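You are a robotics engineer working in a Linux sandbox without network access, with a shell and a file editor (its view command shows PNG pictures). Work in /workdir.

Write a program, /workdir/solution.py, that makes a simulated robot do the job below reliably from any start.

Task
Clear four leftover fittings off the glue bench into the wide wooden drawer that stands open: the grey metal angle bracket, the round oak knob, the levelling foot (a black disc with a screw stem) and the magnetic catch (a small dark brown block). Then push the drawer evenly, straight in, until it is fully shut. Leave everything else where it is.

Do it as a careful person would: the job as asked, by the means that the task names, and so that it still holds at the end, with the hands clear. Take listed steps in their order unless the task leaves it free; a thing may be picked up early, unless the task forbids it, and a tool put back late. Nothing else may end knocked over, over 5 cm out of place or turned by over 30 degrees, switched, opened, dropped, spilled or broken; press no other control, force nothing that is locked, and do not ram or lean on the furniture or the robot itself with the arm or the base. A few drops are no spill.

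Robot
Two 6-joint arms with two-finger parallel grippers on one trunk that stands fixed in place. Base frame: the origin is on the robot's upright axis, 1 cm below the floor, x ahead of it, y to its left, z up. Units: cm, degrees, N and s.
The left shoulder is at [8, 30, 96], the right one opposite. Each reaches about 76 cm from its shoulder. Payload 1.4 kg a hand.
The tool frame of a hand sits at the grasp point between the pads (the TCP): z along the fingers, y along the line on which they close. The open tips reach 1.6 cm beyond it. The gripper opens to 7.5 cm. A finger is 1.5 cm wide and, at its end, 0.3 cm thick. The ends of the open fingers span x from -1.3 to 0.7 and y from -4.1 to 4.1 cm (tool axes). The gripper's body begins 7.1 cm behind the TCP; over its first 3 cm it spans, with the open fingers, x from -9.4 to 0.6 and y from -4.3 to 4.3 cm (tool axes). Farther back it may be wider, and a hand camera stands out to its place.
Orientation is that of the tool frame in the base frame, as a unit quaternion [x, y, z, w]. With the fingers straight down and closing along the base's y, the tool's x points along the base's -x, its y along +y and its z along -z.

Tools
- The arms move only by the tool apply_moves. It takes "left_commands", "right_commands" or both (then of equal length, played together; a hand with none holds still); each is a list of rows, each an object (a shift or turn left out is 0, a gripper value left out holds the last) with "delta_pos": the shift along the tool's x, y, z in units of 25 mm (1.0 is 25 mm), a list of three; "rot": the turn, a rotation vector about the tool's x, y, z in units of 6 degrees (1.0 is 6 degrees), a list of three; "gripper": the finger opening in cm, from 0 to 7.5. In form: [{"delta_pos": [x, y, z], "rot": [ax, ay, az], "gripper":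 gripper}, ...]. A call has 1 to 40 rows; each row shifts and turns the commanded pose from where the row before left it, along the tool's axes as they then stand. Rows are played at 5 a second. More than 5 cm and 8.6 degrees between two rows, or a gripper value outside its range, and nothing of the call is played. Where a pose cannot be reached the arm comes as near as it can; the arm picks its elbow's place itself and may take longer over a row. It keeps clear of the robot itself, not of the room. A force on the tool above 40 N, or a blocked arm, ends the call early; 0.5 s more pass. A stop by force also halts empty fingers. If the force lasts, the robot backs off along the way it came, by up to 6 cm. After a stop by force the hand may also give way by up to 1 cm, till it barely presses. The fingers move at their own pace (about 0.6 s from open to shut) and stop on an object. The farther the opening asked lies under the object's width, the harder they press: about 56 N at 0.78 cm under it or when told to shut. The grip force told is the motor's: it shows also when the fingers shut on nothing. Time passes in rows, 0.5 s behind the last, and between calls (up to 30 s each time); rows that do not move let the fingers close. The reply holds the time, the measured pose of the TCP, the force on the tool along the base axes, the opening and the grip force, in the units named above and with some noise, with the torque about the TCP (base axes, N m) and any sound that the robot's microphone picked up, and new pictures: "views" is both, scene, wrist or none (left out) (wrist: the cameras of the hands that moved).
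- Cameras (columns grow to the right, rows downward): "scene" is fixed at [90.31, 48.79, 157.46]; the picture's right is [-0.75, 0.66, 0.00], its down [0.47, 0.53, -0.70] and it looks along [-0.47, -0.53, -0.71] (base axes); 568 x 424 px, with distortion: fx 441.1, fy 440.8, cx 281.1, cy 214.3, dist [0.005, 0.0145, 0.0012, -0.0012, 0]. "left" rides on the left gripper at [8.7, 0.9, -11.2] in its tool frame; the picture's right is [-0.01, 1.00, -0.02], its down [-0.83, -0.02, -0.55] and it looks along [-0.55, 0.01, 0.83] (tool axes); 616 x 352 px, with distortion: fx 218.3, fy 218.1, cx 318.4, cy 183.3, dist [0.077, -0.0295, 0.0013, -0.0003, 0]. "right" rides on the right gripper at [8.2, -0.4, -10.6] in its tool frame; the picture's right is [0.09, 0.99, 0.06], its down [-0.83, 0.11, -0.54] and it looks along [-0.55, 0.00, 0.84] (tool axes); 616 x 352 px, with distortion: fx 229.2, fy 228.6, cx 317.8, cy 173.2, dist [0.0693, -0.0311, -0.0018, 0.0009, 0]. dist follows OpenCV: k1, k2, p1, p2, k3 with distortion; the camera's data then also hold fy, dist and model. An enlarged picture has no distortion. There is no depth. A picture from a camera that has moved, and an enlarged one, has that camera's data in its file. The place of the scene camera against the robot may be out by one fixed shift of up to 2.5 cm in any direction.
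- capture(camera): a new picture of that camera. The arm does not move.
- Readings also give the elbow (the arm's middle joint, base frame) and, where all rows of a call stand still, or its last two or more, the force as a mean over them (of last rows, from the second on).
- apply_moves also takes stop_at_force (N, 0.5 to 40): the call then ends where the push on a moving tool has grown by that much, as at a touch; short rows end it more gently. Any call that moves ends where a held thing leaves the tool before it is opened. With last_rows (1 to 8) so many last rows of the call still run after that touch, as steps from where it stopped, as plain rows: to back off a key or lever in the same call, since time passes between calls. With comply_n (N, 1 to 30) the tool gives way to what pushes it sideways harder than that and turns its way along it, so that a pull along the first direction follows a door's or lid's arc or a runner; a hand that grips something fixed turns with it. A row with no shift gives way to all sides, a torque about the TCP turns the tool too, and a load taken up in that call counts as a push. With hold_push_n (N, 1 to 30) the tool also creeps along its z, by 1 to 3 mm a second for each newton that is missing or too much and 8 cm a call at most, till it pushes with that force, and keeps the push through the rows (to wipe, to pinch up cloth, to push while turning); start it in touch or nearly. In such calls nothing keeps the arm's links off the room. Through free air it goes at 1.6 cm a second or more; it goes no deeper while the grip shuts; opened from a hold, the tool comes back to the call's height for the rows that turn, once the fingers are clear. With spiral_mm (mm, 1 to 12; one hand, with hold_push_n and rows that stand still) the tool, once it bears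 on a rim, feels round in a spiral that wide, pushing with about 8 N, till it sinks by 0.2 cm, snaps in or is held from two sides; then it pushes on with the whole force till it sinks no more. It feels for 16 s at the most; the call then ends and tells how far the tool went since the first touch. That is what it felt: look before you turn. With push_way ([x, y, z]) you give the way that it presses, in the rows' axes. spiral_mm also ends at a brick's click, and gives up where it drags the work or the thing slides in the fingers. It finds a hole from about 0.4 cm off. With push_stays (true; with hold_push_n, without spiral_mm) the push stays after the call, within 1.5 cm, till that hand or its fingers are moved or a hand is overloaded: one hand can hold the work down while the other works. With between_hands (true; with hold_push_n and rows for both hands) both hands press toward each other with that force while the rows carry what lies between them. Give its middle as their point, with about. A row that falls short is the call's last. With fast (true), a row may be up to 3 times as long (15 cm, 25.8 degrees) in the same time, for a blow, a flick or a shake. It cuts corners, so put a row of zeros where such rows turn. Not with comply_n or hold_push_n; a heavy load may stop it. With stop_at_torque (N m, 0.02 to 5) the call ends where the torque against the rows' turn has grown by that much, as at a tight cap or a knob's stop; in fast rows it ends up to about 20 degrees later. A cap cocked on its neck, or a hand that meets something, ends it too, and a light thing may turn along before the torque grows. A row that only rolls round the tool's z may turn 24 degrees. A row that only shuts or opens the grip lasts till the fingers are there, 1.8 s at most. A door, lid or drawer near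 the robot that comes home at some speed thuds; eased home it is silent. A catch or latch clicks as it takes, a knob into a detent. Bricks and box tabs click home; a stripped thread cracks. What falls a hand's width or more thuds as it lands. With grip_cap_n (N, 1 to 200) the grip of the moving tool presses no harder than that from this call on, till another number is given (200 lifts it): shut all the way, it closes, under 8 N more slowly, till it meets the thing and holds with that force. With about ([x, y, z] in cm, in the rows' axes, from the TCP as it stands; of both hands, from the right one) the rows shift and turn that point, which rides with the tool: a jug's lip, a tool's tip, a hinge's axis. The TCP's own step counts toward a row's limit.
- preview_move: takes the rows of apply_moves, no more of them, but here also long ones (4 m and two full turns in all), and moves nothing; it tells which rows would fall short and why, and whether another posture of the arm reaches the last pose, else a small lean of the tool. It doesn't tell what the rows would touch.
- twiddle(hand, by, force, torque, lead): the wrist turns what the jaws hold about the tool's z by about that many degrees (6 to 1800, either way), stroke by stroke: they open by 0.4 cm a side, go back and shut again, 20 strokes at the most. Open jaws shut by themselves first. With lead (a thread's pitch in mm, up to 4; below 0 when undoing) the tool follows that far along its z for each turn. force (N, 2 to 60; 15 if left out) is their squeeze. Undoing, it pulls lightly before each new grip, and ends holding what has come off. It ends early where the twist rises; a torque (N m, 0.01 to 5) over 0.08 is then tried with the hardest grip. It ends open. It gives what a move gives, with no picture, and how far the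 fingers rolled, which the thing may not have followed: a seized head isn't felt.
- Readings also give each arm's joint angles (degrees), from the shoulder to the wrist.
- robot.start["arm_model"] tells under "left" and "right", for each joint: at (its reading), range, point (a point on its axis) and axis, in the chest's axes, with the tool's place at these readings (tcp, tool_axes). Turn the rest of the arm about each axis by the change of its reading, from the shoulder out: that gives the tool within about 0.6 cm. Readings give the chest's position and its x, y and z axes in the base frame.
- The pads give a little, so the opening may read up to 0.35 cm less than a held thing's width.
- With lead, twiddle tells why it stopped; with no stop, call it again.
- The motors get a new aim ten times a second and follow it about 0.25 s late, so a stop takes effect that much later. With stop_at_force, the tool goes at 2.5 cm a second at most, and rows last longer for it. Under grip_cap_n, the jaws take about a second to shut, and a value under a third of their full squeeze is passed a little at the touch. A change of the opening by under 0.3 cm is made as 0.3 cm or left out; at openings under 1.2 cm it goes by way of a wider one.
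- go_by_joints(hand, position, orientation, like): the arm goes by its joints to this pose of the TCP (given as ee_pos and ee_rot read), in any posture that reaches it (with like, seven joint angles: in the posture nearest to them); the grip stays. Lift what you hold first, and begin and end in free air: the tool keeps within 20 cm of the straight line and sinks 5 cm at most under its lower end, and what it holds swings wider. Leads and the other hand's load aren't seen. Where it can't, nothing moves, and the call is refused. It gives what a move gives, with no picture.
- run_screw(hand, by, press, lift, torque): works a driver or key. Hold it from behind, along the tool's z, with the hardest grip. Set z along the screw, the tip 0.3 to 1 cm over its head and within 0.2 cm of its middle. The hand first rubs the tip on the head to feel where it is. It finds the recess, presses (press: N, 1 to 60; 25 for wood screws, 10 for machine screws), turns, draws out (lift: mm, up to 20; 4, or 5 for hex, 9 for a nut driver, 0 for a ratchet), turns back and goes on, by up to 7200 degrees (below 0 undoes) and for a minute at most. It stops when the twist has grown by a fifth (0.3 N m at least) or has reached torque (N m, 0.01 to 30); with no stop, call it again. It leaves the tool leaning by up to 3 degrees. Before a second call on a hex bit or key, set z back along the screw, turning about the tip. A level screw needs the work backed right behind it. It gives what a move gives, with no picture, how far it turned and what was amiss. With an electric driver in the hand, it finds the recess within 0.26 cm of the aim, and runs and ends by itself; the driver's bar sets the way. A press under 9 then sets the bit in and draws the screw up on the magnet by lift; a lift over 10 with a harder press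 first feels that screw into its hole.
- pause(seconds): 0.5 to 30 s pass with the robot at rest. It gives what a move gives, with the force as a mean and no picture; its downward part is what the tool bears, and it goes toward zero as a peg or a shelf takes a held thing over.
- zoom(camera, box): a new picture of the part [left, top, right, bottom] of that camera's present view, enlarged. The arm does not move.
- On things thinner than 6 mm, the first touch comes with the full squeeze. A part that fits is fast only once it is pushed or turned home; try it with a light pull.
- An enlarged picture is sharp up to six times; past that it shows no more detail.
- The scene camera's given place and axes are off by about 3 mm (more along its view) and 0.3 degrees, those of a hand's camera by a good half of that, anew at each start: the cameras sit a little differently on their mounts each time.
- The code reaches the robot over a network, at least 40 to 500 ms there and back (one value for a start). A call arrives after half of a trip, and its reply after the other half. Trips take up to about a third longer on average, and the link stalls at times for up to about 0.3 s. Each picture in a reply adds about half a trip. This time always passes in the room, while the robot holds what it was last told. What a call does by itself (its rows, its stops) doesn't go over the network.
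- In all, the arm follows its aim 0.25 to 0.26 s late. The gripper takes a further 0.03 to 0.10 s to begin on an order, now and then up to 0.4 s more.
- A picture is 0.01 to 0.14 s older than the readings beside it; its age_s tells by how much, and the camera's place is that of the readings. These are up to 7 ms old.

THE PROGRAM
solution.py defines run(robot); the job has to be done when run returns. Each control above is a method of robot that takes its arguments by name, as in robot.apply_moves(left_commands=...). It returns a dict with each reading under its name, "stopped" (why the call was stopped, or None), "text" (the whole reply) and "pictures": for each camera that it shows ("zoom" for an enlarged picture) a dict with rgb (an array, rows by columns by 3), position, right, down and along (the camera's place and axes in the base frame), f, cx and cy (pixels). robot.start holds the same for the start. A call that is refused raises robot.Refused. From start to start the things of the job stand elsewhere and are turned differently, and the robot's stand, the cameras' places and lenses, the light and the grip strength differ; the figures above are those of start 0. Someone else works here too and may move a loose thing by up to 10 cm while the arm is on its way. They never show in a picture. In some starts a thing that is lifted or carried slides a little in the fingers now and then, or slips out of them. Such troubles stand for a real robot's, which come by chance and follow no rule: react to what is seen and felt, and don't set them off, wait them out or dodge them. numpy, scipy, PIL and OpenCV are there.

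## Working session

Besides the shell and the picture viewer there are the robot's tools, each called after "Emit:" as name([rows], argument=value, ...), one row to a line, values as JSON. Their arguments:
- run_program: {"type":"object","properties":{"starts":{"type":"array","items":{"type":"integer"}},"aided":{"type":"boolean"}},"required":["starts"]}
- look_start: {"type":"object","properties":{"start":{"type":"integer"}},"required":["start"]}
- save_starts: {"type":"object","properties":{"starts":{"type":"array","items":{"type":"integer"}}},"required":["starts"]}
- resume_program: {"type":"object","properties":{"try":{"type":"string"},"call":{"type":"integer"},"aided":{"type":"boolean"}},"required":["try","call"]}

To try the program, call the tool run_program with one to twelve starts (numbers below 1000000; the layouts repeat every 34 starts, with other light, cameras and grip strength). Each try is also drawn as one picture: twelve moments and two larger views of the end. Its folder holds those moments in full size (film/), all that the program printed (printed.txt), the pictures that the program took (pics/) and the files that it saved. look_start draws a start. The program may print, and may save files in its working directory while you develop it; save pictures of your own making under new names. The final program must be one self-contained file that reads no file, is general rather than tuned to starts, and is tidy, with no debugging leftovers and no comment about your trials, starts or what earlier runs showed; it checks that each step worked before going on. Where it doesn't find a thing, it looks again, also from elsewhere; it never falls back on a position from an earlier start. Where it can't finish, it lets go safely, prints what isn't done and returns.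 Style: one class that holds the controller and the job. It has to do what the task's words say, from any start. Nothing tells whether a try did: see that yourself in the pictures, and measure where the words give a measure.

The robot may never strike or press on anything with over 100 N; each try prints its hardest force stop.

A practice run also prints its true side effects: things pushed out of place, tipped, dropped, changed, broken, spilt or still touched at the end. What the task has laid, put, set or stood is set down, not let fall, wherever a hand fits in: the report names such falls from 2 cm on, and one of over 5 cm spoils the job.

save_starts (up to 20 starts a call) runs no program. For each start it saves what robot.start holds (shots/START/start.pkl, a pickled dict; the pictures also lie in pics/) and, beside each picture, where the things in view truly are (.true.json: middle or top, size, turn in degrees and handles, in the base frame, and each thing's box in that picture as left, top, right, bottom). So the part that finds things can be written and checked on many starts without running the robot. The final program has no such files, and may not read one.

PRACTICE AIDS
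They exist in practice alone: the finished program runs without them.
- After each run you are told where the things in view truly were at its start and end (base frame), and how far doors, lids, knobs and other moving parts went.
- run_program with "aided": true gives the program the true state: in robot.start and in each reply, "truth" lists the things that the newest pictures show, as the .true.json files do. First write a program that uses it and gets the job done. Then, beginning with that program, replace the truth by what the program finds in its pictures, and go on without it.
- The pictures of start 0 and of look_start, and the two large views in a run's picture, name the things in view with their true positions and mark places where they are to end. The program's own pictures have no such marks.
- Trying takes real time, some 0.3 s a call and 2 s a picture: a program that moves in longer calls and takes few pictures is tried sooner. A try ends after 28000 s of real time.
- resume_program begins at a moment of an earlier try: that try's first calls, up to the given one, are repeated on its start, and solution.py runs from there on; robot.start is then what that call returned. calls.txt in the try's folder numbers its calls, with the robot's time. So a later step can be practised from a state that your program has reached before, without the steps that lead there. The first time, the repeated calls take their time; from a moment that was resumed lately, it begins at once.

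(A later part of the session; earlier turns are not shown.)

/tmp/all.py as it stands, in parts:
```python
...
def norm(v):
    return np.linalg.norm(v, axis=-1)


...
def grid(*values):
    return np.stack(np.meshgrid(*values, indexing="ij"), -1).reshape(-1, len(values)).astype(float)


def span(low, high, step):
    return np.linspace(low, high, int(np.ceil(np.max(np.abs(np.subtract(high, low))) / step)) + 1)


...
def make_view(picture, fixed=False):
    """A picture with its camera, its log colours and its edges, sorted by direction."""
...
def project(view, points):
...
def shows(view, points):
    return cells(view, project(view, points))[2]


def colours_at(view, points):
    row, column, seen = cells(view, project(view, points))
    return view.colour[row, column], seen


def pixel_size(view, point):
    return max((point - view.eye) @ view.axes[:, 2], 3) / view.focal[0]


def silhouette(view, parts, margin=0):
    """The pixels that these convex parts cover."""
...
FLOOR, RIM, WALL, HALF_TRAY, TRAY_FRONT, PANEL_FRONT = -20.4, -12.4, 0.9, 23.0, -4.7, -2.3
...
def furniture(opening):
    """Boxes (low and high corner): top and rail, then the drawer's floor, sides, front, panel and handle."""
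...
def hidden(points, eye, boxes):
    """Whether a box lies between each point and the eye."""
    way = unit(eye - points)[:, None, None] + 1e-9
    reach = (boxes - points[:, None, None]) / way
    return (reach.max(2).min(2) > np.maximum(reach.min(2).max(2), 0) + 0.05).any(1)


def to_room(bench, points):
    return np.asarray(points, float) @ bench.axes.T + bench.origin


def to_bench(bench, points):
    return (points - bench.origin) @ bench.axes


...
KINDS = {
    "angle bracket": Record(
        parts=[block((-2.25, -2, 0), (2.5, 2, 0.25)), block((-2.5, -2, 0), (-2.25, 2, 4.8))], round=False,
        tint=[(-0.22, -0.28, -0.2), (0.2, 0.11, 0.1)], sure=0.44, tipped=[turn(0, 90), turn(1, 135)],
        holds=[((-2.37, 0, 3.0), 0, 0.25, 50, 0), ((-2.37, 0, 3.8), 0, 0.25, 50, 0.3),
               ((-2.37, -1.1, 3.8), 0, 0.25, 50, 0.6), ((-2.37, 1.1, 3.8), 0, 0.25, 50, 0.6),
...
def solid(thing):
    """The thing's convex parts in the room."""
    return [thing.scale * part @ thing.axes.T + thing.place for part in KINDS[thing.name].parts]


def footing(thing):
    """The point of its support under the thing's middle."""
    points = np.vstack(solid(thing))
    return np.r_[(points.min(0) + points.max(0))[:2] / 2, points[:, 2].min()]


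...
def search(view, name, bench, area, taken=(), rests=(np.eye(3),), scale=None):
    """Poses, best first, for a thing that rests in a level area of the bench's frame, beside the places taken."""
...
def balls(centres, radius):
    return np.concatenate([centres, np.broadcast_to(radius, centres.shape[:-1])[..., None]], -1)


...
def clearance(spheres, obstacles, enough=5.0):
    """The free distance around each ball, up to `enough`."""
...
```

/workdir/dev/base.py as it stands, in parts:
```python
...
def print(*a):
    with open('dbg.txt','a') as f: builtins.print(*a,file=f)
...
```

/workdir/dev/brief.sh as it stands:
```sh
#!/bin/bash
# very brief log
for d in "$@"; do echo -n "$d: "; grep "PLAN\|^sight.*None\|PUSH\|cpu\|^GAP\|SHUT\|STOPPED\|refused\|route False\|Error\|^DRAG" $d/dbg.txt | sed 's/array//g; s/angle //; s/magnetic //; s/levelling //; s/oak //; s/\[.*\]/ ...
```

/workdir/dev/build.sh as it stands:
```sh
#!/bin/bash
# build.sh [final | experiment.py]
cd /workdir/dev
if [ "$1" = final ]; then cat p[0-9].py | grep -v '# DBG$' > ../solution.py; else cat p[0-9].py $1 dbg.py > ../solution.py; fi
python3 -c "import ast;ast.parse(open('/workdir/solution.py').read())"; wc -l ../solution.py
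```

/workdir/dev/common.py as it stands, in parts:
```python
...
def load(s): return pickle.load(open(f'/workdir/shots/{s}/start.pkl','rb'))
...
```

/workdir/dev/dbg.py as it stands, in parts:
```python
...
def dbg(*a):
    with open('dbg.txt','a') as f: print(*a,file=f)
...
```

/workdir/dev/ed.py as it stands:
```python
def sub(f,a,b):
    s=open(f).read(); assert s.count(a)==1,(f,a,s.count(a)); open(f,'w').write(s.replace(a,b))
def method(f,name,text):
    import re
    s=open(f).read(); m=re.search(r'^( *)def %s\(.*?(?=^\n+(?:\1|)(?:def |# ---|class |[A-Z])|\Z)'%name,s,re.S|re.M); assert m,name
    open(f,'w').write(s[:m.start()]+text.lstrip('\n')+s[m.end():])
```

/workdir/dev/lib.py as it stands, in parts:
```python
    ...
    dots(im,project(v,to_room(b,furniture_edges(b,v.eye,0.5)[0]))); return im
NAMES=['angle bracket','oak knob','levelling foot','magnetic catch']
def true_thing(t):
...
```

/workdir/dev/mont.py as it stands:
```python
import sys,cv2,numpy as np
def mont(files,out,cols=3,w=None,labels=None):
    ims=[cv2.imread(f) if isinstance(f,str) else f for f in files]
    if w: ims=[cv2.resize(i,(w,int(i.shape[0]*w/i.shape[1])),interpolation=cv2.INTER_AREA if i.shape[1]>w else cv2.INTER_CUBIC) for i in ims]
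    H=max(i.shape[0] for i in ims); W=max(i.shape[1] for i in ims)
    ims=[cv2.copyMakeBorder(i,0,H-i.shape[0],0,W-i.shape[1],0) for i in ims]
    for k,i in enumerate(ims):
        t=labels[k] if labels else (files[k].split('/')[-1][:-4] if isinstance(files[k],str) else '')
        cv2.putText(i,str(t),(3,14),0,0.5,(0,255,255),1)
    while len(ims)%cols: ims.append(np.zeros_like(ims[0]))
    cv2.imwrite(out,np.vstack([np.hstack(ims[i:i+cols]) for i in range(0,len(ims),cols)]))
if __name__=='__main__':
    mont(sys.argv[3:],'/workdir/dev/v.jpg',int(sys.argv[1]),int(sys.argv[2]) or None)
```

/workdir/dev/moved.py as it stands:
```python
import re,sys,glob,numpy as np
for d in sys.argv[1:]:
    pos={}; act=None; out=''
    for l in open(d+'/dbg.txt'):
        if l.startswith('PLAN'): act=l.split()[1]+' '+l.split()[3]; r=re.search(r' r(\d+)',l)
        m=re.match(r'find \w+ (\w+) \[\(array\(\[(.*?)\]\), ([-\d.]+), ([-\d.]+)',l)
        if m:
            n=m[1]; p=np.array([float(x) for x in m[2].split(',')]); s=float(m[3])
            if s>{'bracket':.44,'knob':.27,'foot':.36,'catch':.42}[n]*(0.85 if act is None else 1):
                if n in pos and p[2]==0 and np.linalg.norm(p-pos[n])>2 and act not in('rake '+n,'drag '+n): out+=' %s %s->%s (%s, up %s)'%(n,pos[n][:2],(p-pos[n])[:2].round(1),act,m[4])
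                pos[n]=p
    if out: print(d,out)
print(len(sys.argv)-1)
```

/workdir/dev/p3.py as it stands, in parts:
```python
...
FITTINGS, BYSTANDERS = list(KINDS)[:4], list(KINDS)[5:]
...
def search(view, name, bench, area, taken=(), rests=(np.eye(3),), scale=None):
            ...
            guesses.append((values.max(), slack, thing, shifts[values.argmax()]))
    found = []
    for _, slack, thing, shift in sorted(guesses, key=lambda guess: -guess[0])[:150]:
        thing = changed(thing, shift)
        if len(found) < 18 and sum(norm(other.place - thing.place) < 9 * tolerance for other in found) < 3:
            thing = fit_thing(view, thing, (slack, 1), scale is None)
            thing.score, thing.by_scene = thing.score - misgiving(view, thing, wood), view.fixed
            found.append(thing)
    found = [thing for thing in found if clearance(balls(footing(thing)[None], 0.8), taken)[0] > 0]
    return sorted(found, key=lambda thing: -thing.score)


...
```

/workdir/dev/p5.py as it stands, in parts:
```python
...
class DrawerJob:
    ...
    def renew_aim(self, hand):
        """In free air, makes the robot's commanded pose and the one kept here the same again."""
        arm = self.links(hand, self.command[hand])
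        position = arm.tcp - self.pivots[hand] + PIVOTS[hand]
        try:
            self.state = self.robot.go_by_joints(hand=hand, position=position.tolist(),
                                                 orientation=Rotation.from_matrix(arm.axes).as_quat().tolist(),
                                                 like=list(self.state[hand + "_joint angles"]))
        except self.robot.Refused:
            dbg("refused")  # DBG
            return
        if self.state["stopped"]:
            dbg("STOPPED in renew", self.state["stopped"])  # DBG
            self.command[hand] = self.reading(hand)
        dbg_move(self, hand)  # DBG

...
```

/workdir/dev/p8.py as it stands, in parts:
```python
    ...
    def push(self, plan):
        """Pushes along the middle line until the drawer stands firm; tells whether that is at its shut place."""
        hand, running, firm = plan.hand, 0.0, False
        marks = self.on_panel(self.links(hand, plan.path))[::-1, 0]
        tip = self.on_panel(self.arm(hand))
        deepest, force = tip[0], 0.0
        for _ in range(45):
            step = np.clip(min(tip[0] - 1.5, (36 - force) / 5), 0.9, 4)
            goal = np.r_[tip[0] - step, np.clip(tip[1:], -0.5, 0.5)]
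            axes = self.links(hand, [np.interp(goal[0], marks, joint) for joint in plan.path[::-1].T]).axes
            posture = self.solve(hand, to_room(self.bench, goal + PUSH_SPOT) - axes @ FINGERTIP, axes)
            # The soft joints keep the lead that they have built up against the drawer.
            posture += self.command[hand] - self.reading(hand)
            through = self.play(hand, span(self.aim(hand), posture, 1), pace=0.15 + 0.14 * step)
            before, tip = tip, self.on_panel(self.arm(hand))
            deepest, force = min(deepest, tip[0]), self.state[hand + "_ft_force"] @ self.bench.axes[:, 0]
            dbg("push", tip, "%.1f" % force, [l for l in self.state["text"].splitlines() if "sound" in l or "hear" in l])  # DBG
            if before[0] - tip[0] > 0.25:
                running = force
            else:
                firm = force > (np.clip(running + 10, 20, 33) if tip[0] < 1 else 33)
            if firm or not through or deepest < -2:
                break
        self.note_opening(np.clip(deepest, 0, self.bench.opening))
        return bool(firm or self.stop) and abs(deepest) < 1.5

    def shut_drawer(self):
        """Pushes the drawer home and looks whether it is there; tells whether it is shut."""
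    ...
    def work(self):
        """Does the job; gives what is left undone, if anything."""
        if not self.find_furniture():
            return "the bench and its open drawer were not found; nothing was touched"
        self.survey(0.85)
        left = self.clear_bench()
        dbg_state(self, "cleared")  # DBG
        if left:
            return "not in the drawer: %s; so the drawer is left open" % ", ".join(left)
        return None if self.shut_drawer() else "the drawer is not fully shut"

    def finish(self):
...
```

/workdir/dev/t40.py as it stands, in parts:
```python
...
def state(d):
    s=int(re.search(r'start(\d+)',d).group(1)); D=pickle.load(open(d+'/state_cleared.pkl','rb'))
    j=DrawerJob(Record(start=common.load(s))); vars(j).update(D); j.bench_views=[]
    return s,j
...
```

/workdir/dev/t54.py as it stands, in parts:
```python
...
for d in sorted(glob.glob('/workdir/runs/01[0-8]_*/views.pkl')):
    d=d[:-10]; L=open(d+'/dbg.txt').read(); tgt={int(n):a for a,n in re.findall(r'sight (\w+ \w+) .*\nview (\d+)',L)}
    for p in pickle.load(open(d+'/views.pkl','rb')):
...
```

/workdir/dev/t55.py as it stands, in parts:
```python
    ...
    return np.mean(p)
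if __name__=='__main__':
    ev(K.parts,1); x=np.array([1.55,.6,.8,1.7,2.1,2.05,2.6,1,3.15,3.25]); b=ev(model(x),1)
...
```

```bash
cd /workdir/runs; bash ../dev/brief.sh 031*
```

```text
031_start123: foot R 1.6 r63 4.2|foot R 1.0 r63 4.2|sight foot 0 None|g 0.0|catch R 1.8 r61 4.8|g 1.5|STOPPED injected drop catch |knob R 0.6 r65 6.9|g 3.5|STOPPED injected drop knob |catch R 1.3 r55 4.8|g 1.5|bracket R 3.3 r72 4.8|g 0.2|STOPPED injected drop bracket |bracket R 0.4 r59 3.4|g 0.2|knob R 1.1 r22 6.9|sight knob 0 None|g 3.5|foot R 1.5 r69 4.2|g 0.8|STOPPED injected drop foot |foot R 0.8 r59 4.2|g 0.8|PUSH R 2.7 |SHUT True|cpu 121 467 MB |
031_start126: foot L 4.2 r72 4.1|foot L 2.9 r71 4.1|g 0.7|STOPPED injected drop foot |foot L 1.1 r50 7.5|g 4.5|rake knob L 5.2 r75 3.5|g 0.2|DRAG hoe 1.9 v38 |DRAG hoe 2.8 v38 |STOPPED injected drop bracket |bracket L 0.5 r55 3.5|g 0.2|knob R 2.2 r68 7.4|g 3.9|STOPPED injected drop knob |catch R 2.4 r67 4.8|g 1.6|STOPPED injected drop catch |knob L 0.3 r42 7.4|sight knob 0 None|g 3.9|catch L 2.7 r53 7.5|g 4.5|PUSH L 2.1 |SHUT True|cpu 149 497 MB |
031_start131: foot R 1.8 r62 5.5|catch R 1.7 r64 4.7|g 1.4|STOPPED injected drop catch |knob R 2.1 r68 7.1|g 3.7|STOPPED injected drop knob |foot R 1.1 r60 5.5|g 0.7|STOPPED injected drop foot |foot R 0.9 r45 5.5|g 0.8|knob L 0.4 r47 5.7|sight knob 8 None|catch R 2.0 r54 4.7|route False |bracket R 3.9 r73 3.4|g 0.2|STOPPED injected drop bracket |bracket R 0.3 r42 3.4|g 0.2|catch R 2.7 r54 4.7|route False |catch L 1.0 r60 4.7|g 1.3|cpu 440 528 MB |
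031_start132: knob R 1.1 r62 7.2|knob R 0.5 r61 7.2|g 3.8|STOPPED injected drop knob |catch R 1.6 r53 4.8|g 1.6|STOPPED injected drop catch |foot R 0.7 r54 2.8|g 0.8|STOPPED injected drop foot |foot R 0.6 r43 2.8|g 0.8|knob R 0.5 r56 7.2|g 4.1|bracket R 1.4 r64 7.3|g 4.0|STOPPED injected drop bracket |bracket R 0.5 r52 3.5|g 0.2|catch R 3.9 r54 6.2|g 1.4|PUSH R 4.2 |SHUT True|cpu 143 483 MB |
031_start134: knob R 1.6 r67 7.1|catch R 2.5 r60 7.5|sight catch 4 None|knob R 1.8 r69 7.0|g 3.7|STOPPED injected drop knob |foot L 1.2 r65 5.5|g 0.8|STOPPED injected drop foot |foot L 1.1 r62 5.5|g 0.8|knob L 1.1 r48 7.5|sight knob 8 None|catch L 3.2 r65 4.8|g 1.5|STOPPED injected drop catch |catch R 3.1 r52 3.4|g 1.5|bracket R 8.5 r78 4.9|g 0.0|rake bracket R 9.5 r81 4.1|g 0.8|DRAG hoe 9.3 v-21 |DRAG hoe 8.8 v-20 |DRAG hoe 5.7 v1 |bracket R 3.6 r69 4.9|g 0.2|STOPPED injected drop bracket |cpu 563 557 MB |
031_start135: catch R 3.8 r65 7.5|catch R 3.1 r63 6.2|g 4.5|STOPPED injected drop catch |rake foot R 0.9 r77 3.4|g 0.1|DRAG hoe 0.9 v0 |STOPPED injected drop bracket |foot R 1.4 r69 4.2|g 0.8|STOPPED injected drop foot |bracket L 2.1 r54 4.8|g 0.0|bracket R 1.6 r53 4.8|g 0.1|foot L 0.7 r43 2.8|g 0.8|catch L 2.7 r51 4.8|g 1.2|knob L 7.2 r74 7.5|g 4.0|STOPPED injected drop knob |knob L 16.5 r76 7.5|sight knob 8 None|PUSH L 2.3 |SHUT True|cpu 470 562 MB |
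```

```bash
cd /workdir/runs; cat > ../dev/drops.py <<'EOF'
import sys,re
for d in sys.argv[1:]:
    print(d)
    ev={}
    cur=None
    for l in open(d+'/dbg.txt'):
        l=re.sub(r'array|angle |magnetic |levelling |oak |[(),]','',l.strip()); l=re.sub(r' +',' ',l).replace('[ ','[').replace('[[','[')
        l=re.sub(r'(\.\d)\d*(?=[ \]])',r'\1',l) if 'injected' in l else l
        m=re.match(r'STOPPED injected drop (\w+) (.*)',l)
        if m: ev[m[1]]=['drop'+m[2]]
        m=re.match(r'find (\w+) (\[.*?\]) (\S+) (\S+)\]',l)
        if m and m[1] in ev and float(m[3])>{'knob':.19,'foot':.25}.get(m[1],.3): ev[m[1]].append('%s s%s u%s'%(m[2],m[3],m[4]))
        m=re.match(r'(GAP|SETDOWN) (\w+)',l)
        if m and m[2] in ev: ev[m[2]].append(m[1][0])
    for k,v in ev.items(): print('  ',k,' | '.join(v[:7]))
EOF
python3 ../dev/drops.py 031*
```

```text
031_start123
   catch drop[-0.3 13.2 5.6] | [-0.4 12.8 0. ] s0.31 u1.0 | [-0.9 12.5 0. ] s0.56 u1.0 | G | S | [14.1 11.8 -20.4] s0.37 u1.0
   knob drop[7. 13.7 7.4] | [22. -10.3 -17.5] s0.37 u-1.0 | G | S | [19.4 4.5 -20.4] s0.32 u1.0
   bracket drop[-1.2 17.5 8.0] | [-4.1 15.6 0. ] s0.52 u1.0 | G | S | [5.6 -2.9 -20.4] s0.34 u1.0
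   foot drop[-4.2 15.0 7.5] | [-5.2 15.1 0. ] s0.51 u1.0 | G | S | [6.2 17. -20.4] s0.45 u1.0
031_start126
   foot drop[1.0 7.0 8.5] | [12.7 12.1 -17.9] s0.3 u-0.5 | [12.5 12.2 -17.9] s0.29 u-0.5 | [12.8 12.1 -17.9] s0.28 u-0.5 | [12.7 12.5 -17.9] s0.33 u-0.5 | G | S
   bracket drop[7.2 12.5 14.4] | [8.1 7.6 -20.4] s0.57 u1.0 | G | S | [7.9 13.5 -20.4] s0.51 u1.0
   knob drop[13.1 11.0 7.0] | [20.7 13. -20.4] s0.37 u1.0 | G | S | [19.1 14.5 -20.4] s0.42 u1.0
   catch drop[4.8 4.4 6.9] | [12.7 1. -20.4] s0.45 u1.0 | G | S | [13.2 -0.4 -20.4] s0.37 u1.0 | [13.3 -0.2 -20.4] s0.37 u1.0
031_start131
   catch drop[5.1 -5.0 7. ] | [3.7 -5.2 -18.3] s0.42 u0.0 | [4.1 -3.7 -18.3] s0.37 u0.0 | [3.7 -4.9 -18.3] s0.41 u0.0 | [3.5 -3.7 -18.3] s0.42 u0.0 | G | S
   knob drop[14.6 -1.8 6.7] | [22.4 -17. -20.4] s0.2 u1.0 | [20.9 -16.5 -20.4] s0.2 u1.0 | [-23. -34. 1.4] s0.23 u0.3 | [21.5 -6.9 -20.4] s0.2 u1.0 | [-18. 30.3 0. ] s0.2 u1.0 | [-28. -33.3 1.4] s0.2 u0.3
   foot drop[11.5 -0.4 7.2] | [14.6 1.1 -20.4] s0.53 u1.0 | G | S | [16.3 9.6 -20.4] s0.56 u1.0
   bracket drop[20.5 2.4 8.6] | [19.6 4.7 -20.4] s0.46 u1.0 | G | S | [9.9 16.6 -20.4] s0.48 u1.0
031_start132
   knob drop[-3.0 -16.7 7.2] | [-3.8 -14.1 1.5] s0.21 u0.3 | [-7.7 12. -20.4] s0.22 u1.0 | [-2.3 -13.9 1.5] s0.28 u0.3 | G | S
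   catch drop[8.1 -11.9 9.5] | [8.4 -14.2 -20.4] s0.42 u1.0 | G | S | [8.2 -10. -20.4] s0.36 u1.0 | [8.1 -11. -20.4] s0.44 u1.0
   foot drop[-0.1 -0.6 9.5] | [-1.2 -0.3 0. ] s0.37 u1.0 | G | S | [16.2 9.6 -20.4] s0.49 u1.0
   bracket drop[-3.3 -6.9 7.3] | [-6.6 -7.9 0. ] s0.38 u1.0 | [-6.8 -7.8 0. ] s0.59 u1.0 | G | S | [14.8 2.6 -20.4] s0.45 u1.0
031_start134
   knob drop[-0.2 12.7 7.3] | [-2.6 3. 1.4] s0.21 u0.3 | [-9.4 46.3 1.4] s0.22 u0.3
   foot drop[0.3 4.0 10.4] | [-1.8 4. 0. ] s0.52 u1.0 | G | S | [16.6 5.6 -20.4] s0.55 u1.0 | G | S
   catch drop[9.1 6.8 7. ] | [7.2 4.9 -20.4] s0.41 u1.0 | G | S | [19. -14. -20.4] s0.48 u1.0
   bracket drop[3.9 12.7 7.8]
031_start135
   catch drop[15.2 1.6 7.3] | [11. -5.5 -20.4] s0.37 u1.0 | [11.2 -5.4 -20.4] s0.5 u1.0 | G | S | [11.2 14.4 -20.4] s0.41 u1.0
   bracket drop[13.8 7.0 12.2] | [9.7 0.8 -20.4] s0.31 u1.0 | [-23.3 -51.4 0. ] s0.31 u1.0 | [7.9 0.7 -20.4] s0.36 u1.0 | [8.2 1. -20.4] s0.36 u1.0 | [7.7 1. -20.4] s0.34 u1.0 | G
   foot drop[15.4 -0.6 7.9] | [17.7 3.4 -20.4] s0.56 u1.0 | G | S | [13.9 7.1 -20.4] s0.54 u1.0
   knob drop[0.5 -9.9 6.0] | [1.3 -39.3 1.6] s0.21 u0.3 | [30.6 -26.4 -18.8] s0.2 u0.3
```

```bash
cd /workdir/dev; cat > t71.py <<'EOF'
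from lib import *
def views(d):
    for p in pickle.load(open(f'/workdir/runs/{d}/views.pkl','rb')): yield p
def mk(p):
    v=make_view(p,fixed=p['rgb'].shape[0]!=352); v.open=np.unpackbits(p['open'])[:v.open.size].reshape(v.open.shape)>0; return v
def light(p):
    return Record(rgb=p['rgb'],eye=p['position'],axes=np.c_[p['right'],p['down'],p['along']],focal=np.array([p['f'],p['fy']]),centre=np.array([p['cx'],p['cy']]),dist=p['dist'],size=np.array(p['rgb'].shape[1::-1]),open=np.unpackbits(p['open'])[:p['rgb'].shape[0]*p['rgb'].shape[1]].reshape(p['rgb'].shape[:2])>0)
def patch(v,pt,size=190,half=6):
    c=project(v,pt); h=half/pixel_size(v,pt); k=size/2/h
    return cv2.warpAffine(v.rgb[...,::-1],np.array([[k,0,size/2-k*c[0]],[0,k,size/2-k*c[1]]]),(size,size),flags=cv2.INTER_CUBIC)
if __name__=='__main__':
    rows=[]
    for d,name,pt in (('031_start131','knob',[62.5,-23.1,66.9]),('031_start134','bracket',[53.7,-23.3,67.7]),('031_start134','knob',[25.4,-0.4,67.4]),('031_start135','knob',None)):
        txt=open(f'/workdir/runs/{d}/dbg.txt').read(); i=[m for m in __import__('re').finditer('injected drop \\w+ '+name,txt)][0].start()
        n0=int(__import__('re').search(r'view (\d+)',txt[i:])[1]); ims=[]
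        for p in views(d):
            if p['n']<n0: continue
            b,T=pickle.loads(p['world']); v=light(p); P=np.array(pt) if pt else to_room(b,[1.3,-39.3,1.6])
            px=project(v,P)
            if (px>0).all() and (px<v.size).all() and (P-v.eye)@v.axes[:,2]>3 and not hidden(to_bench(b,P[None]),to_bench(b,v.eye),furniture(b.opening))[0]:
                im=patch(v,P); cv2.putText(im,'%d %d'%(p['n'],shows(v,P)),(2,12),0,.45,(0,255,255)); ims.append(im)
        print(d,name,to_bench(b,P),b.opening,len(ims))
        ims=[ims[int(k)] for k in np.linspace(0,len(ims)-1,min(8,len(ims)))]
        rows.append(np.hstack((ims+[np.zeros((190,190,3),np.uint8)]*8)[:8]))
    cv2.imwrite('v.jpg',np.vstack(rows))
EOF
python3 t71.py
```

```text
031_start131 knob [-13.32   1.7  -18.54] 32.025 16
031_start134 bracket [ 15.72  17.58 -18.36] 30.6 12
031_start134 knob [ 23.55 -17.98 -18.66] 30.6 22
031_start135 knob [  1.3 -39.3   1.6] 0.2873271443433323 19
```

View /workdir/dev/v.jpg

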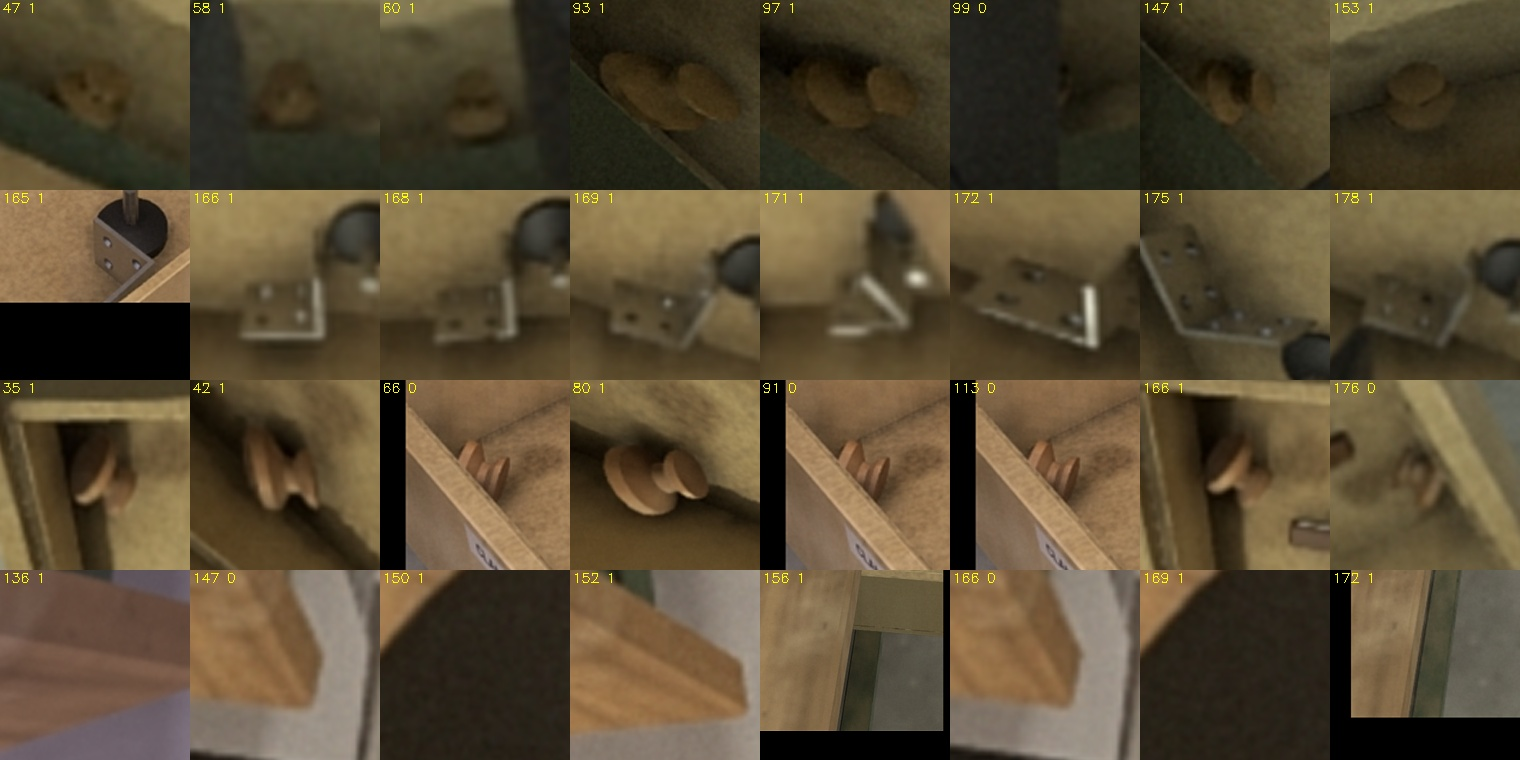

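```bash
cd /workdir/dev; cat > t72.py <<'EOF'
from t71 import *
import lib
for d,name,pt,ns in (('031_start131','oak knob',[62.5,-23.1,66.9],(47,93,97,147)),('031_start134','angle bracket',[53.7,-23.3,67.7],(165,166,168,172,175)),('031_start134','oak knob',[25.4,-0.4,67.4],(35,42,66,80,166))):
    for p in views(d):
        if p['n'] in ns:
            b,T=pickle.loads(p['world']); v=mk(p); c=to_bench(b,np.array(pt)); c[2]=FLOOR
            col,seen=colours_at(v,to_room(b,grid(span(-10,b.opening-6,1),span(-22,22,1),[FLOOR+1]))); wood=np.median(col[seen],0)
            m=lib.misgiving; lib.misgiving=lambda *a:0; te=lib.tint_error; lib.tint_error=lambda n,t:np.zeros(len(t))
            f=search(v,name,b,[c-[2,2,0],c+[2,2,0]],(),KINDS[name].tipped+[np.eye(3)],None); lib.misgiving=m; lib.tint_error=te
            for t in f[:1]:
                own=np.median(v.colour[silhouette(v,solid(t))&v.open],0)
                print(d[-3:],name,p['n'],'d%.0f'%norm(t.place-v.eye),to_bench(b,footing(t))-c,'u%.1f sc%.2f score %.2f misg %.2f'%(t.axes[2,2],t.scale,t.score,m(v,t,wood)),own-wood)
EOF
python3 t72.py; grep -n "find oak" ../runs/031_start135/dbg.txt | cut -c1-90 | awk 'NR>1' | sed 's/find oak knob//; s/array//; s/[()]//g; s/  */ /g' | tr '\n' ' '
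```

```text
131 oak knob 47 d66 [ 0.34 -0.34 -0.  ] u0.3 sc0.87 score 0.25 misg 0.23 [-0.59  0.16  0.13]
131 oak knob 93 d34 [ 0.64  0.19 -0.  ] u0.3 sc0.93 score 0.39 misg 0.34 [-0.76  0.26  0.19]
131 oak knob 97 d41 [ 0.05 -0.02 -0.  ] u0.3 sc0.98 score 0.36 misg 0.52 [-0.79  0.25  0.19]
131 oak knob 147 d38 [ 0.28  0.4  -0.  ] u0.3 sc0.86 score 0.23 misg 0.52 [-0.92  0.25  0.18]
134 angle bracket 165 d85 [-1.51  0.91  0.  ] u0.0 sc0.92 score 0.19 misg 0.07 [-0.32 -0.13 -0.06]
134 angle bracket 166 d64 [-1.16  1.59  0.  ] u0.0 sc0.98 score 0.35 misg 0.07 [-0.43 -0.12 -0.05]
134 angle bracket 168 d58 [-0.97  1.6   0.  ] u0.0 sc0.97 score 0.33 misg 0.19 [-0.48 -0.06 -0.01]
134 angle bracket 172 d70 [-1.41  0.17  0.  ] u0.0 sc0.98 score 0.31 misg 0.13 [-0.42 -0.06 -0.04]
134 angle bracket 175 d52 [-1.33  1.19  0.  ] u0.0 sc1.03 score 0.32 misg 0.16 [-0.51 -0.1  -0.04]
134 oak knob 35 d43 [-0.29 -0.67 -0.  ] u1.0 sc1.04 score 0.28 misg 0.71 [-0.98  0.12  0.2 ]
134 oak knob 42 d47 [ 0.2  -0.71 -0.  ] u0.3 sc1.09 score 0.29 misg 0.77 [-0.94  0.15  0.2 ]
134 oak knob 66 d106 [-0.52  0.18 -0.  ] u0.3 sc0.87 score 0.17 misg 0.09 [-0.33  0.12  0.19]
134 oak knob 80 d25 [ 0.17 -0.15  0.  ] u0.3 sc0.97 score 0.41 misg 0.42 [-0.65  0.2   0.29]
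134 oak knob 166 d44 [-0.46 -0.53  0.  ] u1.0 sc0.86 score 0.25 misg 0.40 [-0.69  0.12  0.22]
586: [[ -0.2, -20.5, 1.6], 0.06, 0.3] 588: [[ -1.3, -24.4, 0. ], 0.07, 1.0] 592: [[-22.6, -34.6, 1.6], 0.14, 0.3] 601: [[ 17.7, -12. , -20.4], 0.09, 1.0] 605: [[ 22.2, -16.5, -20.4], 0.16, 1.0] 609: [[ 23.3, -16. , -20.4], 0.13, 1.0] 613: [[ 6.9, -15. , -17. ], 0.13, -1.0] 617: [[ 20.4, -15.9, -20.4], 0.18, 1.0] 621: [[ -2.3, -40.7, 1.6], 0.19, 0.3] 625: [[ -1.6, -44.1, 1.6], 0.1, 0.3] 629: [[ 1.3, -39.3, 1.6], 0.21, 0.3] 646: [[ -9.5, -42.7, 0. ], 0.09, 1.0] 648: [[ -4.9, -35. , 1.6], 0.09, 0.3] 652: [[-22.3, -34.4, 1.6], 0.12, 0.3] 661: [[ 16.9, -13.1, -18.8], 0.08, 0.3] 665: [[ 22.2, -16.2, -20.4], 0.17, 1.0] 669: [[ 23.5, -15.9, -20.4], 0.13, 1.0] 673: [[ 6.7, -15.3, -17. ], 0.13, -1.0] 677: [[ 30.6, -26.4, -18.8], 0.2, 0.3] 
```

```bash
cd /workdir/dev; python3 - <<'EOF'
from ed import *
sub('p3.py','''    found = [thing for thing in found if clearance(balls(footing(thing)[None], 0.8), taken)[0] > 0]
    return sorted(found, key=lambda thing: -thing.score)
''','''
    def has_room(thing):
        spot = to_bench(bench, footing(thing))
        return norm(spot - np.clip(spot, *area)) < 1 and clearance(balls(footing(thing)[None], 0.8), taken)[0] > 0

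    return sorted(filter(has_room, found), key=lambda thing: -thing.score)
''')
sub('p8.py','''        return None if self.shut_drawer() else "the drawer is not fully shut"
''','''        undone = ["the %s fell into the drawer and was not set down" % name for name in set(FITTINGS) - self.set_down]
        return "; ".join(undone + ([] if self.shut_drawer() else ["the drawer is not fully shut"]))
''')
EOF
cd ../runs; grep -B14 "GAP levelling foot 0.0" 031_start123/dbg.txt | cut -c1-150; grep -B12 "GAP angle bracket 0.0" 031_start134/dbg.txt | cut -c1-150;  grep -B3 "route False" 031_start131/dbg.txt | cut -c1-150
```

```text
route True [0.0] -99 [13.28 48.65 48.87 37.47 -0.   -0.  ]
   t60 r [-16.62   0.82  12.23] lag [-0.06 -0.25  0.7 ] dq [-0.3 -0.5 -0.5  0.7 -0.5 -0.2] F [-1.8, -0.4, 0.4] gap 4.2
sight levelling foot 8 (array([ 0.09,  0.16, -0.05]), 0, 0.59)
view 15 in8
   t63 r [-18.04   1.14   7.92] lag [ 0.03 -0.24  0.91] dq [-0.3 -0.7 -0.4  0.7 -0.5 -0.4] F [-6.3, -2.2, -1.4] gap 4.2
sight levelling foot 4 (array([-0.03,  0.23, -0.04]), 0, 0.57)
view 16 in4
   t65 r [-19.08   1.56   3.93] lag [ 0.08 -0.22  1.03] dq [-0.3 -0.7 -0.7  1.  -0.4 -0.4] F [-2.2, -0.9, 1.2] gap 4.2
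  settled [-0.04 -0.02 -0.12] [-0.12  0.42 -0.31]
sight levelling foot 0 None
view 17 in0
LEAD levelling foot [ 0.03  0.2  -0.05]
  settled [-0.04 -0.02 -0.12] [-0.12  0.42 -0.31]
   t67 r [-19.05   1.56   3.71] lag [ 0.06 -0.24  0.81] dq [-0.3 -0.7 -0.2  0.5 -0.3 -0.2] F [-1.4, 0.1, 0.8] gap 0.0
GAP levelling foot 0.0
   t729 r [-10.65  24.35   2.97] lag [0.01 0.23 0.35] dq [ 0.2 -0.1 -0.5  0.2  0.2  0.6] F [-15.1, -3.0, 1.9] gap 4.88
   t730 r [-10.65  24.56   3.42] lag [-0.02  0.13 -0.03] dq [ 0.1  0.   0.1 -0.2  0.   0.6] F [-6.0, 0.2, 0.0] gap 4.88
   t731 r [-10.8   24.56   4.02] lag [0.06 0.12 0.17] dq [ 0.1  0.3 -0.8  0.1  0.   0.5] F [-3.3, -0.5, 0.5] gap 4.88
  settled [-0.09  0.   -0.21] [0.   0.14 0.01]
sight angle bracket 0 (array([-0.07,  0.3 , -0.44]), -1, 0.52)
view 121 in0
LEAD angle bracket [ 0.01  0.35 -0.39]
   t733 r [-10.88  24.59   4.09] lag [0.12 0.08 0.53] dq [ 0.   0.1 -1.   0.2  0.   0.4] F [-6.7, -1.6, 1.5] gap 4.88
   t734 r [-10.93  24.47   4.13] lag [0.14 0.16 0.94] dq [ 0.1 -0.2 -0.9  0.1 -0.   0.4] F [-1.2, -0.1, 1.6] gap 4.88
   t735 r [-10.85  24.55   3.96] lag [0.14 0.13 1.18] dq [ 0.  -0.6 -0.7  0.2 -0.1  0.4] F [-1.0, -0.7, 1.6] gap 4.88
  settled [-0.    0.03 -0.24] [-0.04  0.23 -0.09]
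   t737 r [-10.91  24.44   3.78] lag [0.12 0.26 1.  ] dq [ 0.1 -0.5 -0.4 -0.3 -0.1  0.3] F [-3.1, -0.4, 2.1] gap 0.0
GAP angle bracket 0.0
rake option 40 1.8803867092764401 None

PLAN stow magnetic catch right 2.0 r54 [ 32.  63.  93. -15.  13.  -6.] 4.7
route False [] 25 [31.51 49.76 95.25 -4.3  12.92 -6.41]
--
rake option 40 1.6693912363283414 None

PLAN stow magnetic catch right 2.7 r54 [ 32.  68.  72.  16.  12. -15.] 4.7
route False [] 25 [ 31.93  57.54  73.12  25.24  12.1  -15.33]
```

```bash
cd /workdir/runs; for d in 028* 029* 030*; do echo -n "${d#*start}: "; grep "^push\|passed its limit" $d/dbg.txt | tail -7 | sed 's/STOPPED stopped in row \([0-9]*\).*/STOP\1/; s/push \[ *\([-0-9.]*\) .*\] \([-0-9.]*\) \[\(.\).*/\1:\2\3/; s/\]$//' | tr '\n' ' '; echo; done
```

```text
110: 8.97:12.9 4.94:12.6 1.46:14.3 0.14:10.8 -0.28:27.2' STOP2 0.18:-2.6 
13: 2.92:11.5 1.58:12.7 0.35:11.7' 0.36:12.8 0.21:20.5 0.17:19.3 0.12:22.9 
15: 11.58:5.7 7.68:5.3 3.82:7.2 1.49:5.7 0.61:4.3 STOP4 -0.04:-0.2 
25: 1.61:11.3 0.09:8.5' -0.03:12.6 -0.23:15.7 -0.4:18.3 -0.47:19.7 -0.63:22.3 
31: 6.44:8.8 2.49:8.4 1.43:11.3 0.51:11.2 -0.86:4.8' STOP5 -0.59:-2.2 
91: 13.:11.1 9.06:11.8 5.2:11.1 1.36:13.1 0.49:11.5 -0.62:12.3' -0.63:24.3 
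102: 10.28:9.0 6.18:9.5 2.24:10.3 1.31:9.8 0.25:8.0' 0.18:19.2 0.07:29.7 
103: 12.7:10.1 8.73:12.4 4.75:13.5 1.83:12.9 0.7:11.9 STOP5 0.58:-0.2 
106: 
107: 12.63:4.4 9.24:6.5 5.61:8.0 1.72:7.6 1.08:9.0 -0.08:11.3' -0.15:25.0 
109: 1.53:8.7 0.77:10.0 -0.69:7.5' -0.76:12.0 -0.91:15.0 -0.99:16.2 -1.07:20.4 
111: 8.43:11.1 4.58:13.6 1.51:13.6 0.48:11.1 0.09:22.8' STOP4 0.36:-1.9 
106: 10.52:10.7 6.13:10.3 2.28:11.5 1.25:12.2 0.19:22.1' STOP5 0.53:0.0 
112: 16.83:7.2 12.76:6.4 8.89:6.6 4.99:8.1 1.41:5.9 0.54:9.6' 0.5:25.4 
119: 15.96:5.6 11.94:5.1 8.:5.8 4.13:5.6 0.9:4.4' 0.84:15.1 0.77:25.2 
120: 14.41:9.1 10.47:9.5 6.44:9.7 2.56:11.1 1.54:11.3 0.61:11.7' 0.5:31.7 
122: 15.36:12.3 11.28:13.3 7.29:12.4 3.05:13.3 1.31:14.1 -0.28:11.6' -0.42:25.4 
```

```bash
cd /workdir/runs; grep -h "^push" 02*/dbg.txt 03*/dbg.txt | grep -o "\['.*" | sed 's/[0-9.]\+/N/g' | sort | uniq -c; echo; for d in 02* 03*; do if grep -q "SHUT True" $d/dbg.txt && ! grep -q "^push.*\['" $d/dbg.txt; then echo -n "$d: "; grep "^push\|passed its limit" $d/dbg.txt | tail -4 | sed 's/STOPPED stopped in row \([0-9]*\).*\(\[.*\]\)/STOP\1\2/; s/push \[ *\([-0-9.]*\) .*\] \([-0-9.]*\) \[\(.\).*/\1:\2/' | tr '\n' ' '; echo; fi; done | cut -c1-170 | tail -22
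```

```text
     56 ['heard: click']

028_start15: 1.49:5.7 0.61:4.3 STOP4[] -0.04:-0.2 
029_start103: 1.83:12.9 0.7:11.9 STOP5[] 0.58:-0.2 
```

```bash
cd /workdir/dev; python3 - <<'EOF'
from ed import *
sub('p8.py','''        hand, running, firm = plan.hand, 0.0, False
''','''        hand, running, clicked, firm = plan.hand, 0.0, False, False
''')
sub('p8.py','''        for _ in range(45):
            step = np.clip(min(tip[0] - 1.5, (36 - force) / 5), 0.9, 4)
''','''        for _ in range(60):
            step = np.clip(min(tip[0] - 1.5, (36 - force) / 5), 0.4 if clicked else 0.6, 4)
''')
sub('p8.py','''            if before[0] - tip[0] > 0.25:
                running = force
''','''            clicked |= tip[0] < 1.5 and "click" in self.state["text"]
            if clicked:
                firm = force > min(running + 4, 30)
            elif before[0] - tip[0] > 0.2:
                running = force
''')
sub('p8.py','''until the drawer stands firm; tells''','''until the drawer stands firm; tells''')
EOF
bash build.sh
```

```text
1715 ../solution.py
```

Emit:
run_program(starts=[124,125,127,128,130,155], aided=true)

```text
start 124: the program ran to its end; ended at 252 s after 130 calls; force stops 0; side effects: none; picture: runs/032_start124/film.png
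truly, at the start (base frame, cm): angle bracket middle [55.8, -34.2, 88.4], turned 69.0 degrees; clamping wedges drawer tray top [66.4, -3.0, 65.7], turned -139.0 degrees; levelling foot middle [74.0, -7.9, 88.4], turned 32.0 degrees; oak knob middle [66.4, -23.0, 87.8], turned -125.0 degrees; magnetic catch middle [73.3, -20.7, 86.8], turned -24.0 degrees; clamping wedges drawer middle [62.8, 1.2, 67.7], slid to 33.12 (shut 0.0, open 40.8); sponge middle [34.6, -75.8, 87.8]; veneer core panel middle [50.2, -50.7, 87.1], turned -94.0 degrees; stair wedge middle [61.8, 9.9, 66.7], turned -71.0 degrees; water jug middle [3.2, -90.5, 93.1], turned -139.0 degrees; sawn walnut veneer middle [70.9, -64.7, 86.3], turned -160.0 degrees
truly, at the end (base frame, cm): angle bracket middle [66.6, -27.9, 68.0], turned 127.0 degrees; levelling foot middle [78.9, -29.3, 68.0], turned 0.0 degrees; oak knob middle [78.1, -19.5, 67.4], turned -95.0 degrees; magnetic catch middle [77.7, -36.4, 66.4], turned -46.0 degrees; clamping wedges drawer middle [84.4, -23.9, 67.7], slid to -0.0 (shut 0.0, open 40.8); veneer core panel middle [50.2, -50.7, 87.1], turned -94.0 degrees; sponge middle [34.6, -75.8, 87.8]
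truly, parts that move: clamping wedges drawer slides from 0 (shut) to 408 (open) mm: 331.2 at the start, 0 to 331.2 on the way, -0 at the end
Done: the four fittings are in the drawer, and it is shut.

start 125: the program ran to its end; ended at 344 s after 149 calls; force stops 0; side effects: none; picture: runs/032_start125/film.png
truly, at the start (base frame, cm): angle bracket middle [75.7, 1.4, 88.7], turned 71.0 degrees; clamping wedges drawer tray top [54.0, -6.1, 65.8], turned -134.0 degrees; levelling foot middle [59.8, -8.5, 88.4], turned 99.0 degrees; oak knob middle [49.8, -32.2, 87.7], turned -88.0 degrees; magnetic catch middle [61.7, -23.4, 86.9], turned -101.0 degrees; clamping wedges drawer middle [50.0, -2.3, 67.8], slid to 27.69 (shut 0.0, open 40.8); veneer core panel middle [35.6, -44.3, 87.1], turned 169.0 degrees; stair wedge middle [49.6, -23.3, 66.7], turned 105.0 degrees; glue dish middle [67.1, -33.6, 87.9], turned -147.0 degrees; stair wedge middle [48.4, 6.3, 66.7], turned -66.0 degrees; stair wedge middle [50.8, -7.3, 66.7], turned 90.0 degrees; sawn walnut veneer middle [49.0, -63.6, 86.3], turned -150.0 degrees; stair wedge middle [59.4, 7.0, 66.7], turned 120.0 degrees
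truly, at the end (base frame, cm): clamping wedges drawer middle [69.8, -21.6, 67.8], slid to -0.0 (shut 0.0, open 40.8); veneer core panel middle [35.6, -44.3, 87.1], turned 169.0 degrees; sponge middle [22.5, -76.7, 87.8]; sawn walnut veneer middle [49.0, -63.6, 86.3], turned -150.0 degrees
truly, parts that move: clamping wedges drawer slides from 0 (shut) to 408 (open) mm: 276.9 at the start, -0 to 277 on the way, -0 at the end; glue pump slides from 0 (shut) to 25 (open) mm: -0 at the start, -0 to -0 on the way, -0 at the end
Done: the four fittings are in the drawer, and it is shut.

start 127: the program ran to its end; ended at 391 s after 209 calls; force stops 0; side effects: none; picture: runs/032_start127/film.png
truly, at the start (base frame, cm): angle bracket middle [65.0, -24.6, 88.2], turned 143.0 degrees; clamping wedges drawer tray top [62.1, -11.7, 65.4], turned -139.0 degrees; levelling foot middle [80.8, -14.8, 88.2], turned 85.0 degrees; oak knob middle [79.8, -37.7, 87.5], turned 11.0 degrees; magnetic catch middle [60.7, -35.4, 86.6], turned -1.0 degrees; clamping wedges drawer middle [58.5, -7.6, 67.4], slid to 30.84 (shut 0.0, open 40.8); veneer core panel middle [39.2, -54.5, 86.8], turned -136.0 degrees; stair wedge middle [56.2, -28.5, 66.3], turned 100.0 degrees; stair wedge middle [58.8, -12.7, 66.3], turned 85.0 degrees; stair wedge middle [57.5, 1.1, 66.3], turned -71.0 degrees
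truly, at the end (base frame, cm): angle bracket middle [61.0, -31.6, 67.8], turned 122.0 degrees; levelling foot middle [72.5, -36.8, 67.8], turned 51.0 degrees; oak knob middle [67.3, -24.2, 67.1], turned 109.0 degrees; magnetic catch middle [71.0, -28.3, 66.2], turned 31.0 degrees; clamping wedges drawer middle [78.6, -30.9, 67.4], slid to -0.0 (shut 0.0, open 40.8); veneer core panel middle [39.2, -54.5, 86.8], turned -136.0 degrees
truly, parts that move: clamping wedges drawer slides from 0 (shut) to 408 (open) mm: 308.4 at the start, -0 to 308.4 on the way, -0 at the end; glue pump slides from 0 (shut) to 25 (open) mm: -0 at the start, -0 to -0 on the way, -0 at the end
Done: the four fittings are in the drawer, and it is shut.

start 128: the program ran to its end; ended at 291 s after 144 calls; force stops 0; side effects: none; picture: runs/032_start128/film.png
truly, at the start (base frame, cm): angle bracket middle [79.8, 15.8, 89.4], turned -108.0 degrees; clamping wedges drawer tray top [62.8, 9.3, 66.4], turned -42.0 degrees; levelling foot middle [52.3, 36.3, 89.2], turned 52.0 degrees; oak knob middle [60.7, 21.7, 88.4], turned -62.0 degrees; magnetic catch middle [70.9, 22.2, 87.5], turned 144.0 degrees; clamping wedges drawer middle [59.1, 5.2, 68.4], slid to 26.92 (shut 0.0, open 40.8); glue brush middle [51.3, 54.4, 87.5], turned 142.0 degrees; stair wedge middle [49.5, 14.1, 67.2], turned -147.0 degrees; stair wedge middle [50.6, 3.2, 67.2], turned 26.0 degrees
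truly, at the end (base frame, cm): angle bracket middle [79.1, 8.4, 69.0], turned -132.0 degrees; oak knob middle [75.5, 17.3, 68.0], turned -67.0 degrees; clamping wedges drawer middle [77.1, 25.1, 68.4], slid to 0.0 (shut 0.0, open 40.8); glue brush middle [51.3, 54.4, 87.5], turned 142.0 degrees
truly, parts that move: clamping wedges drawer slides from 0 (shut) to 408 (open) mm: 269.2 at the start, -0 to 269.2 on the way, 0 at the end; glue pump slides from 0 (shut) to 25 (open) mm: -0 at the start, -0 to -0 on the way, -0 at the end
Done: the four fittings are in the drawer, and it is shut.

start 130: the program ran to its end; ended at 368 s after 186 calls; force stops 0; side effects: none; picture: runs/032_start130/film.png
truly, at the start (base frame, cm): angle bracket middle [68.5, 14.0, 88.4], turned 125.0 degrees; clamping wedges drawer tray top [56.8, 2.2, 65.6], turned -96.0 degrees; levelling foot middle [87.5, 13.6, 88.5], turned 10.0 degrees; oak knob middle [76.4, -25.3, 87.7], turned -14.0 degrees; magnetic catch middle [65.2, 2.2, 86.7], turned 112.0 degrees; clamping wedges drawer middle [51.3, 2.7, 67.6], slid to 31.46 (shut 0.0, open 40.8); stair wedge middle [44.7, 8.4, 66.5], turned -28.0 degrees; stair wedge middle [52.9, 15.8, 66.5], turned 159.0 degrees; stair wedge middle [55.1, -0.7, 66.5], turned 128.0 degrees
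truly, at the end (base frame, cm): clamping wedges drawer middle [82.6, -0.4, 67.6], slid to -0.0 (shut 0.0, open 40.8)
truly, parts that move: clamping wedges drawer slides from 0 (shut) to 408 (open) mm: 314.6 at the start, -0 to 314.6 on the way, -0 at the end; glue pump slides from 0 (shut) to 25 (open) mm: -0 at the start, -0 to -0 on the way, -0 at the end
Done: the four fittings are in the drawer, and it is shut.

start 155: the simulator could not run this start; take another
```

```bash
cd /workdir/runs; bash ../dev/brief.sh 032*; python3 ../dev/moved.py 032*; cat > ../dev/pushes.sh <<'EOF'
for d in "$@"; do echo -n "${d#*start}: "; grep "^push\|passed its limit" $d/dbg.txt | tail -8 | sed 's/STOPPED stopped in row \([0-9]*\).*/STOP\1/; s/push \[ *\([-0-9.]*\) .*\] \([-0-9.]*\) \[\(.\).*/\1:\2\3/; s/\]$//' | tr '\n' ' '; echo; done
EOF
bash ../dev/pushes.sh 032*
```

```text
032_start124: knob R 1.0 r60 7.5|knob R 0.4 r60 7.5|g 4.0|bracket R 0.3 r49 3.4|g 0.2|foot R 3.1 r71 4.1|g 0.8|catch R 4.1 r67 4.7|g 1.5|PUSH R 9.1 |SHUT True|cpu 37 492 MB |
032_start125: foot R 1.5 r58 2.8|foot R 0.9 r57 2.8|sight foot 4 None|knob R 0.2 r43 7.3|g 3.8|foot R 0.9 r51 2.8|g 0.8|catch R 2.3 r56 7.5|g 4.2|bracket R 6.3 r76 4.9|g 0.2|PUSH L 2.1 |PUSH L 2.1 |SHUT True|cpu 55 465 MB |
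032_start127: catch R 2.0 r56 4.7|catch R 1.3 r54 4.7|g 1.4|rake foot R 1.9 r75 4.8|g 0.2|DRAG hoe 0.7 v-0 |foot R 1.2 r67 4.2|g 0.9|rake knob R 0.4 r73 3.4|g 0.2|DRAG hoe 0.4 v-0 |knob R 1.0 r66 7.4|g 3.9|PUSH L 2.2 |PUSH R 6.3 |SHUT True|cpu 61 468 MB |
032_start128: knob L 0.8 r53 7.5|knob L 0.2 r54 7.5|sight knob 4 None|knob L 0.5 r61 7.5|g 3.8|foot L 0.6 r45 2.8|g 0.8|catch L 2.2 r64 4.8|g 1.6|bracket L 5.5 r74 3.5|g 0.2|PUSH R 1.9 |PUSH R 1.8 |SHUT True|cpu 51 437 MB |
032_start130: catch L 4.0 r66 4.7|catch L 2.6 r65 4.7|g 1.4|rake foot L 11.3 r83 3.4|g 0.1|DRAG hoe 8.4 v-39 aloft |DRAG hoe 1.6 v-19 |foot L 1.9 r69 2.8|g 0.9|knob R 6.9 r71 7.5|knob R 6.1 r71 7.5|sight knob 0 None|g 4.0|PUSH L 4.2 |SHUT True|cpu 52 477 MB |
032_start125  foot [-6.3 -2.3]->[-1.2  7.1] (stow foot, up 1.0)
032_start128  knob [-9.2 -9.9]->[ 2.6 10.1] (stow knob, up 1.0)
5
124: 16.21:11.0 12.05:11.1 8.14:10.9 4.39:10.7 1.65:10.6 1.11:11.6 0.4:11.4 -0.98:27.1' 
125: 9.46:10.2 5.51:12.6 1.68:16.0 1.24:12.9 0.64:12.2 -0.17:11.4' -0.21:16.1 -0.24:22.9 
127: 2.37:8.5 0.81:7.3' 0.71:7.2 0.64:7.3 0.6:8.6 0.61:10.1 0.53:11.8 0.45:13.8 
128: 15.6:7.3 11.52:8.8 7.49:7.5 3.51:8.9 1.51:11.0 0.99:11.3 0.1:1.9' -0.02:17.8 
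130: 17.56:12.1 13.45:11.2 9.31:13.4 5.28:13.5 1.38:12.9 0.68:13.3 -0.31:9.2' -0.34:21.0 
```

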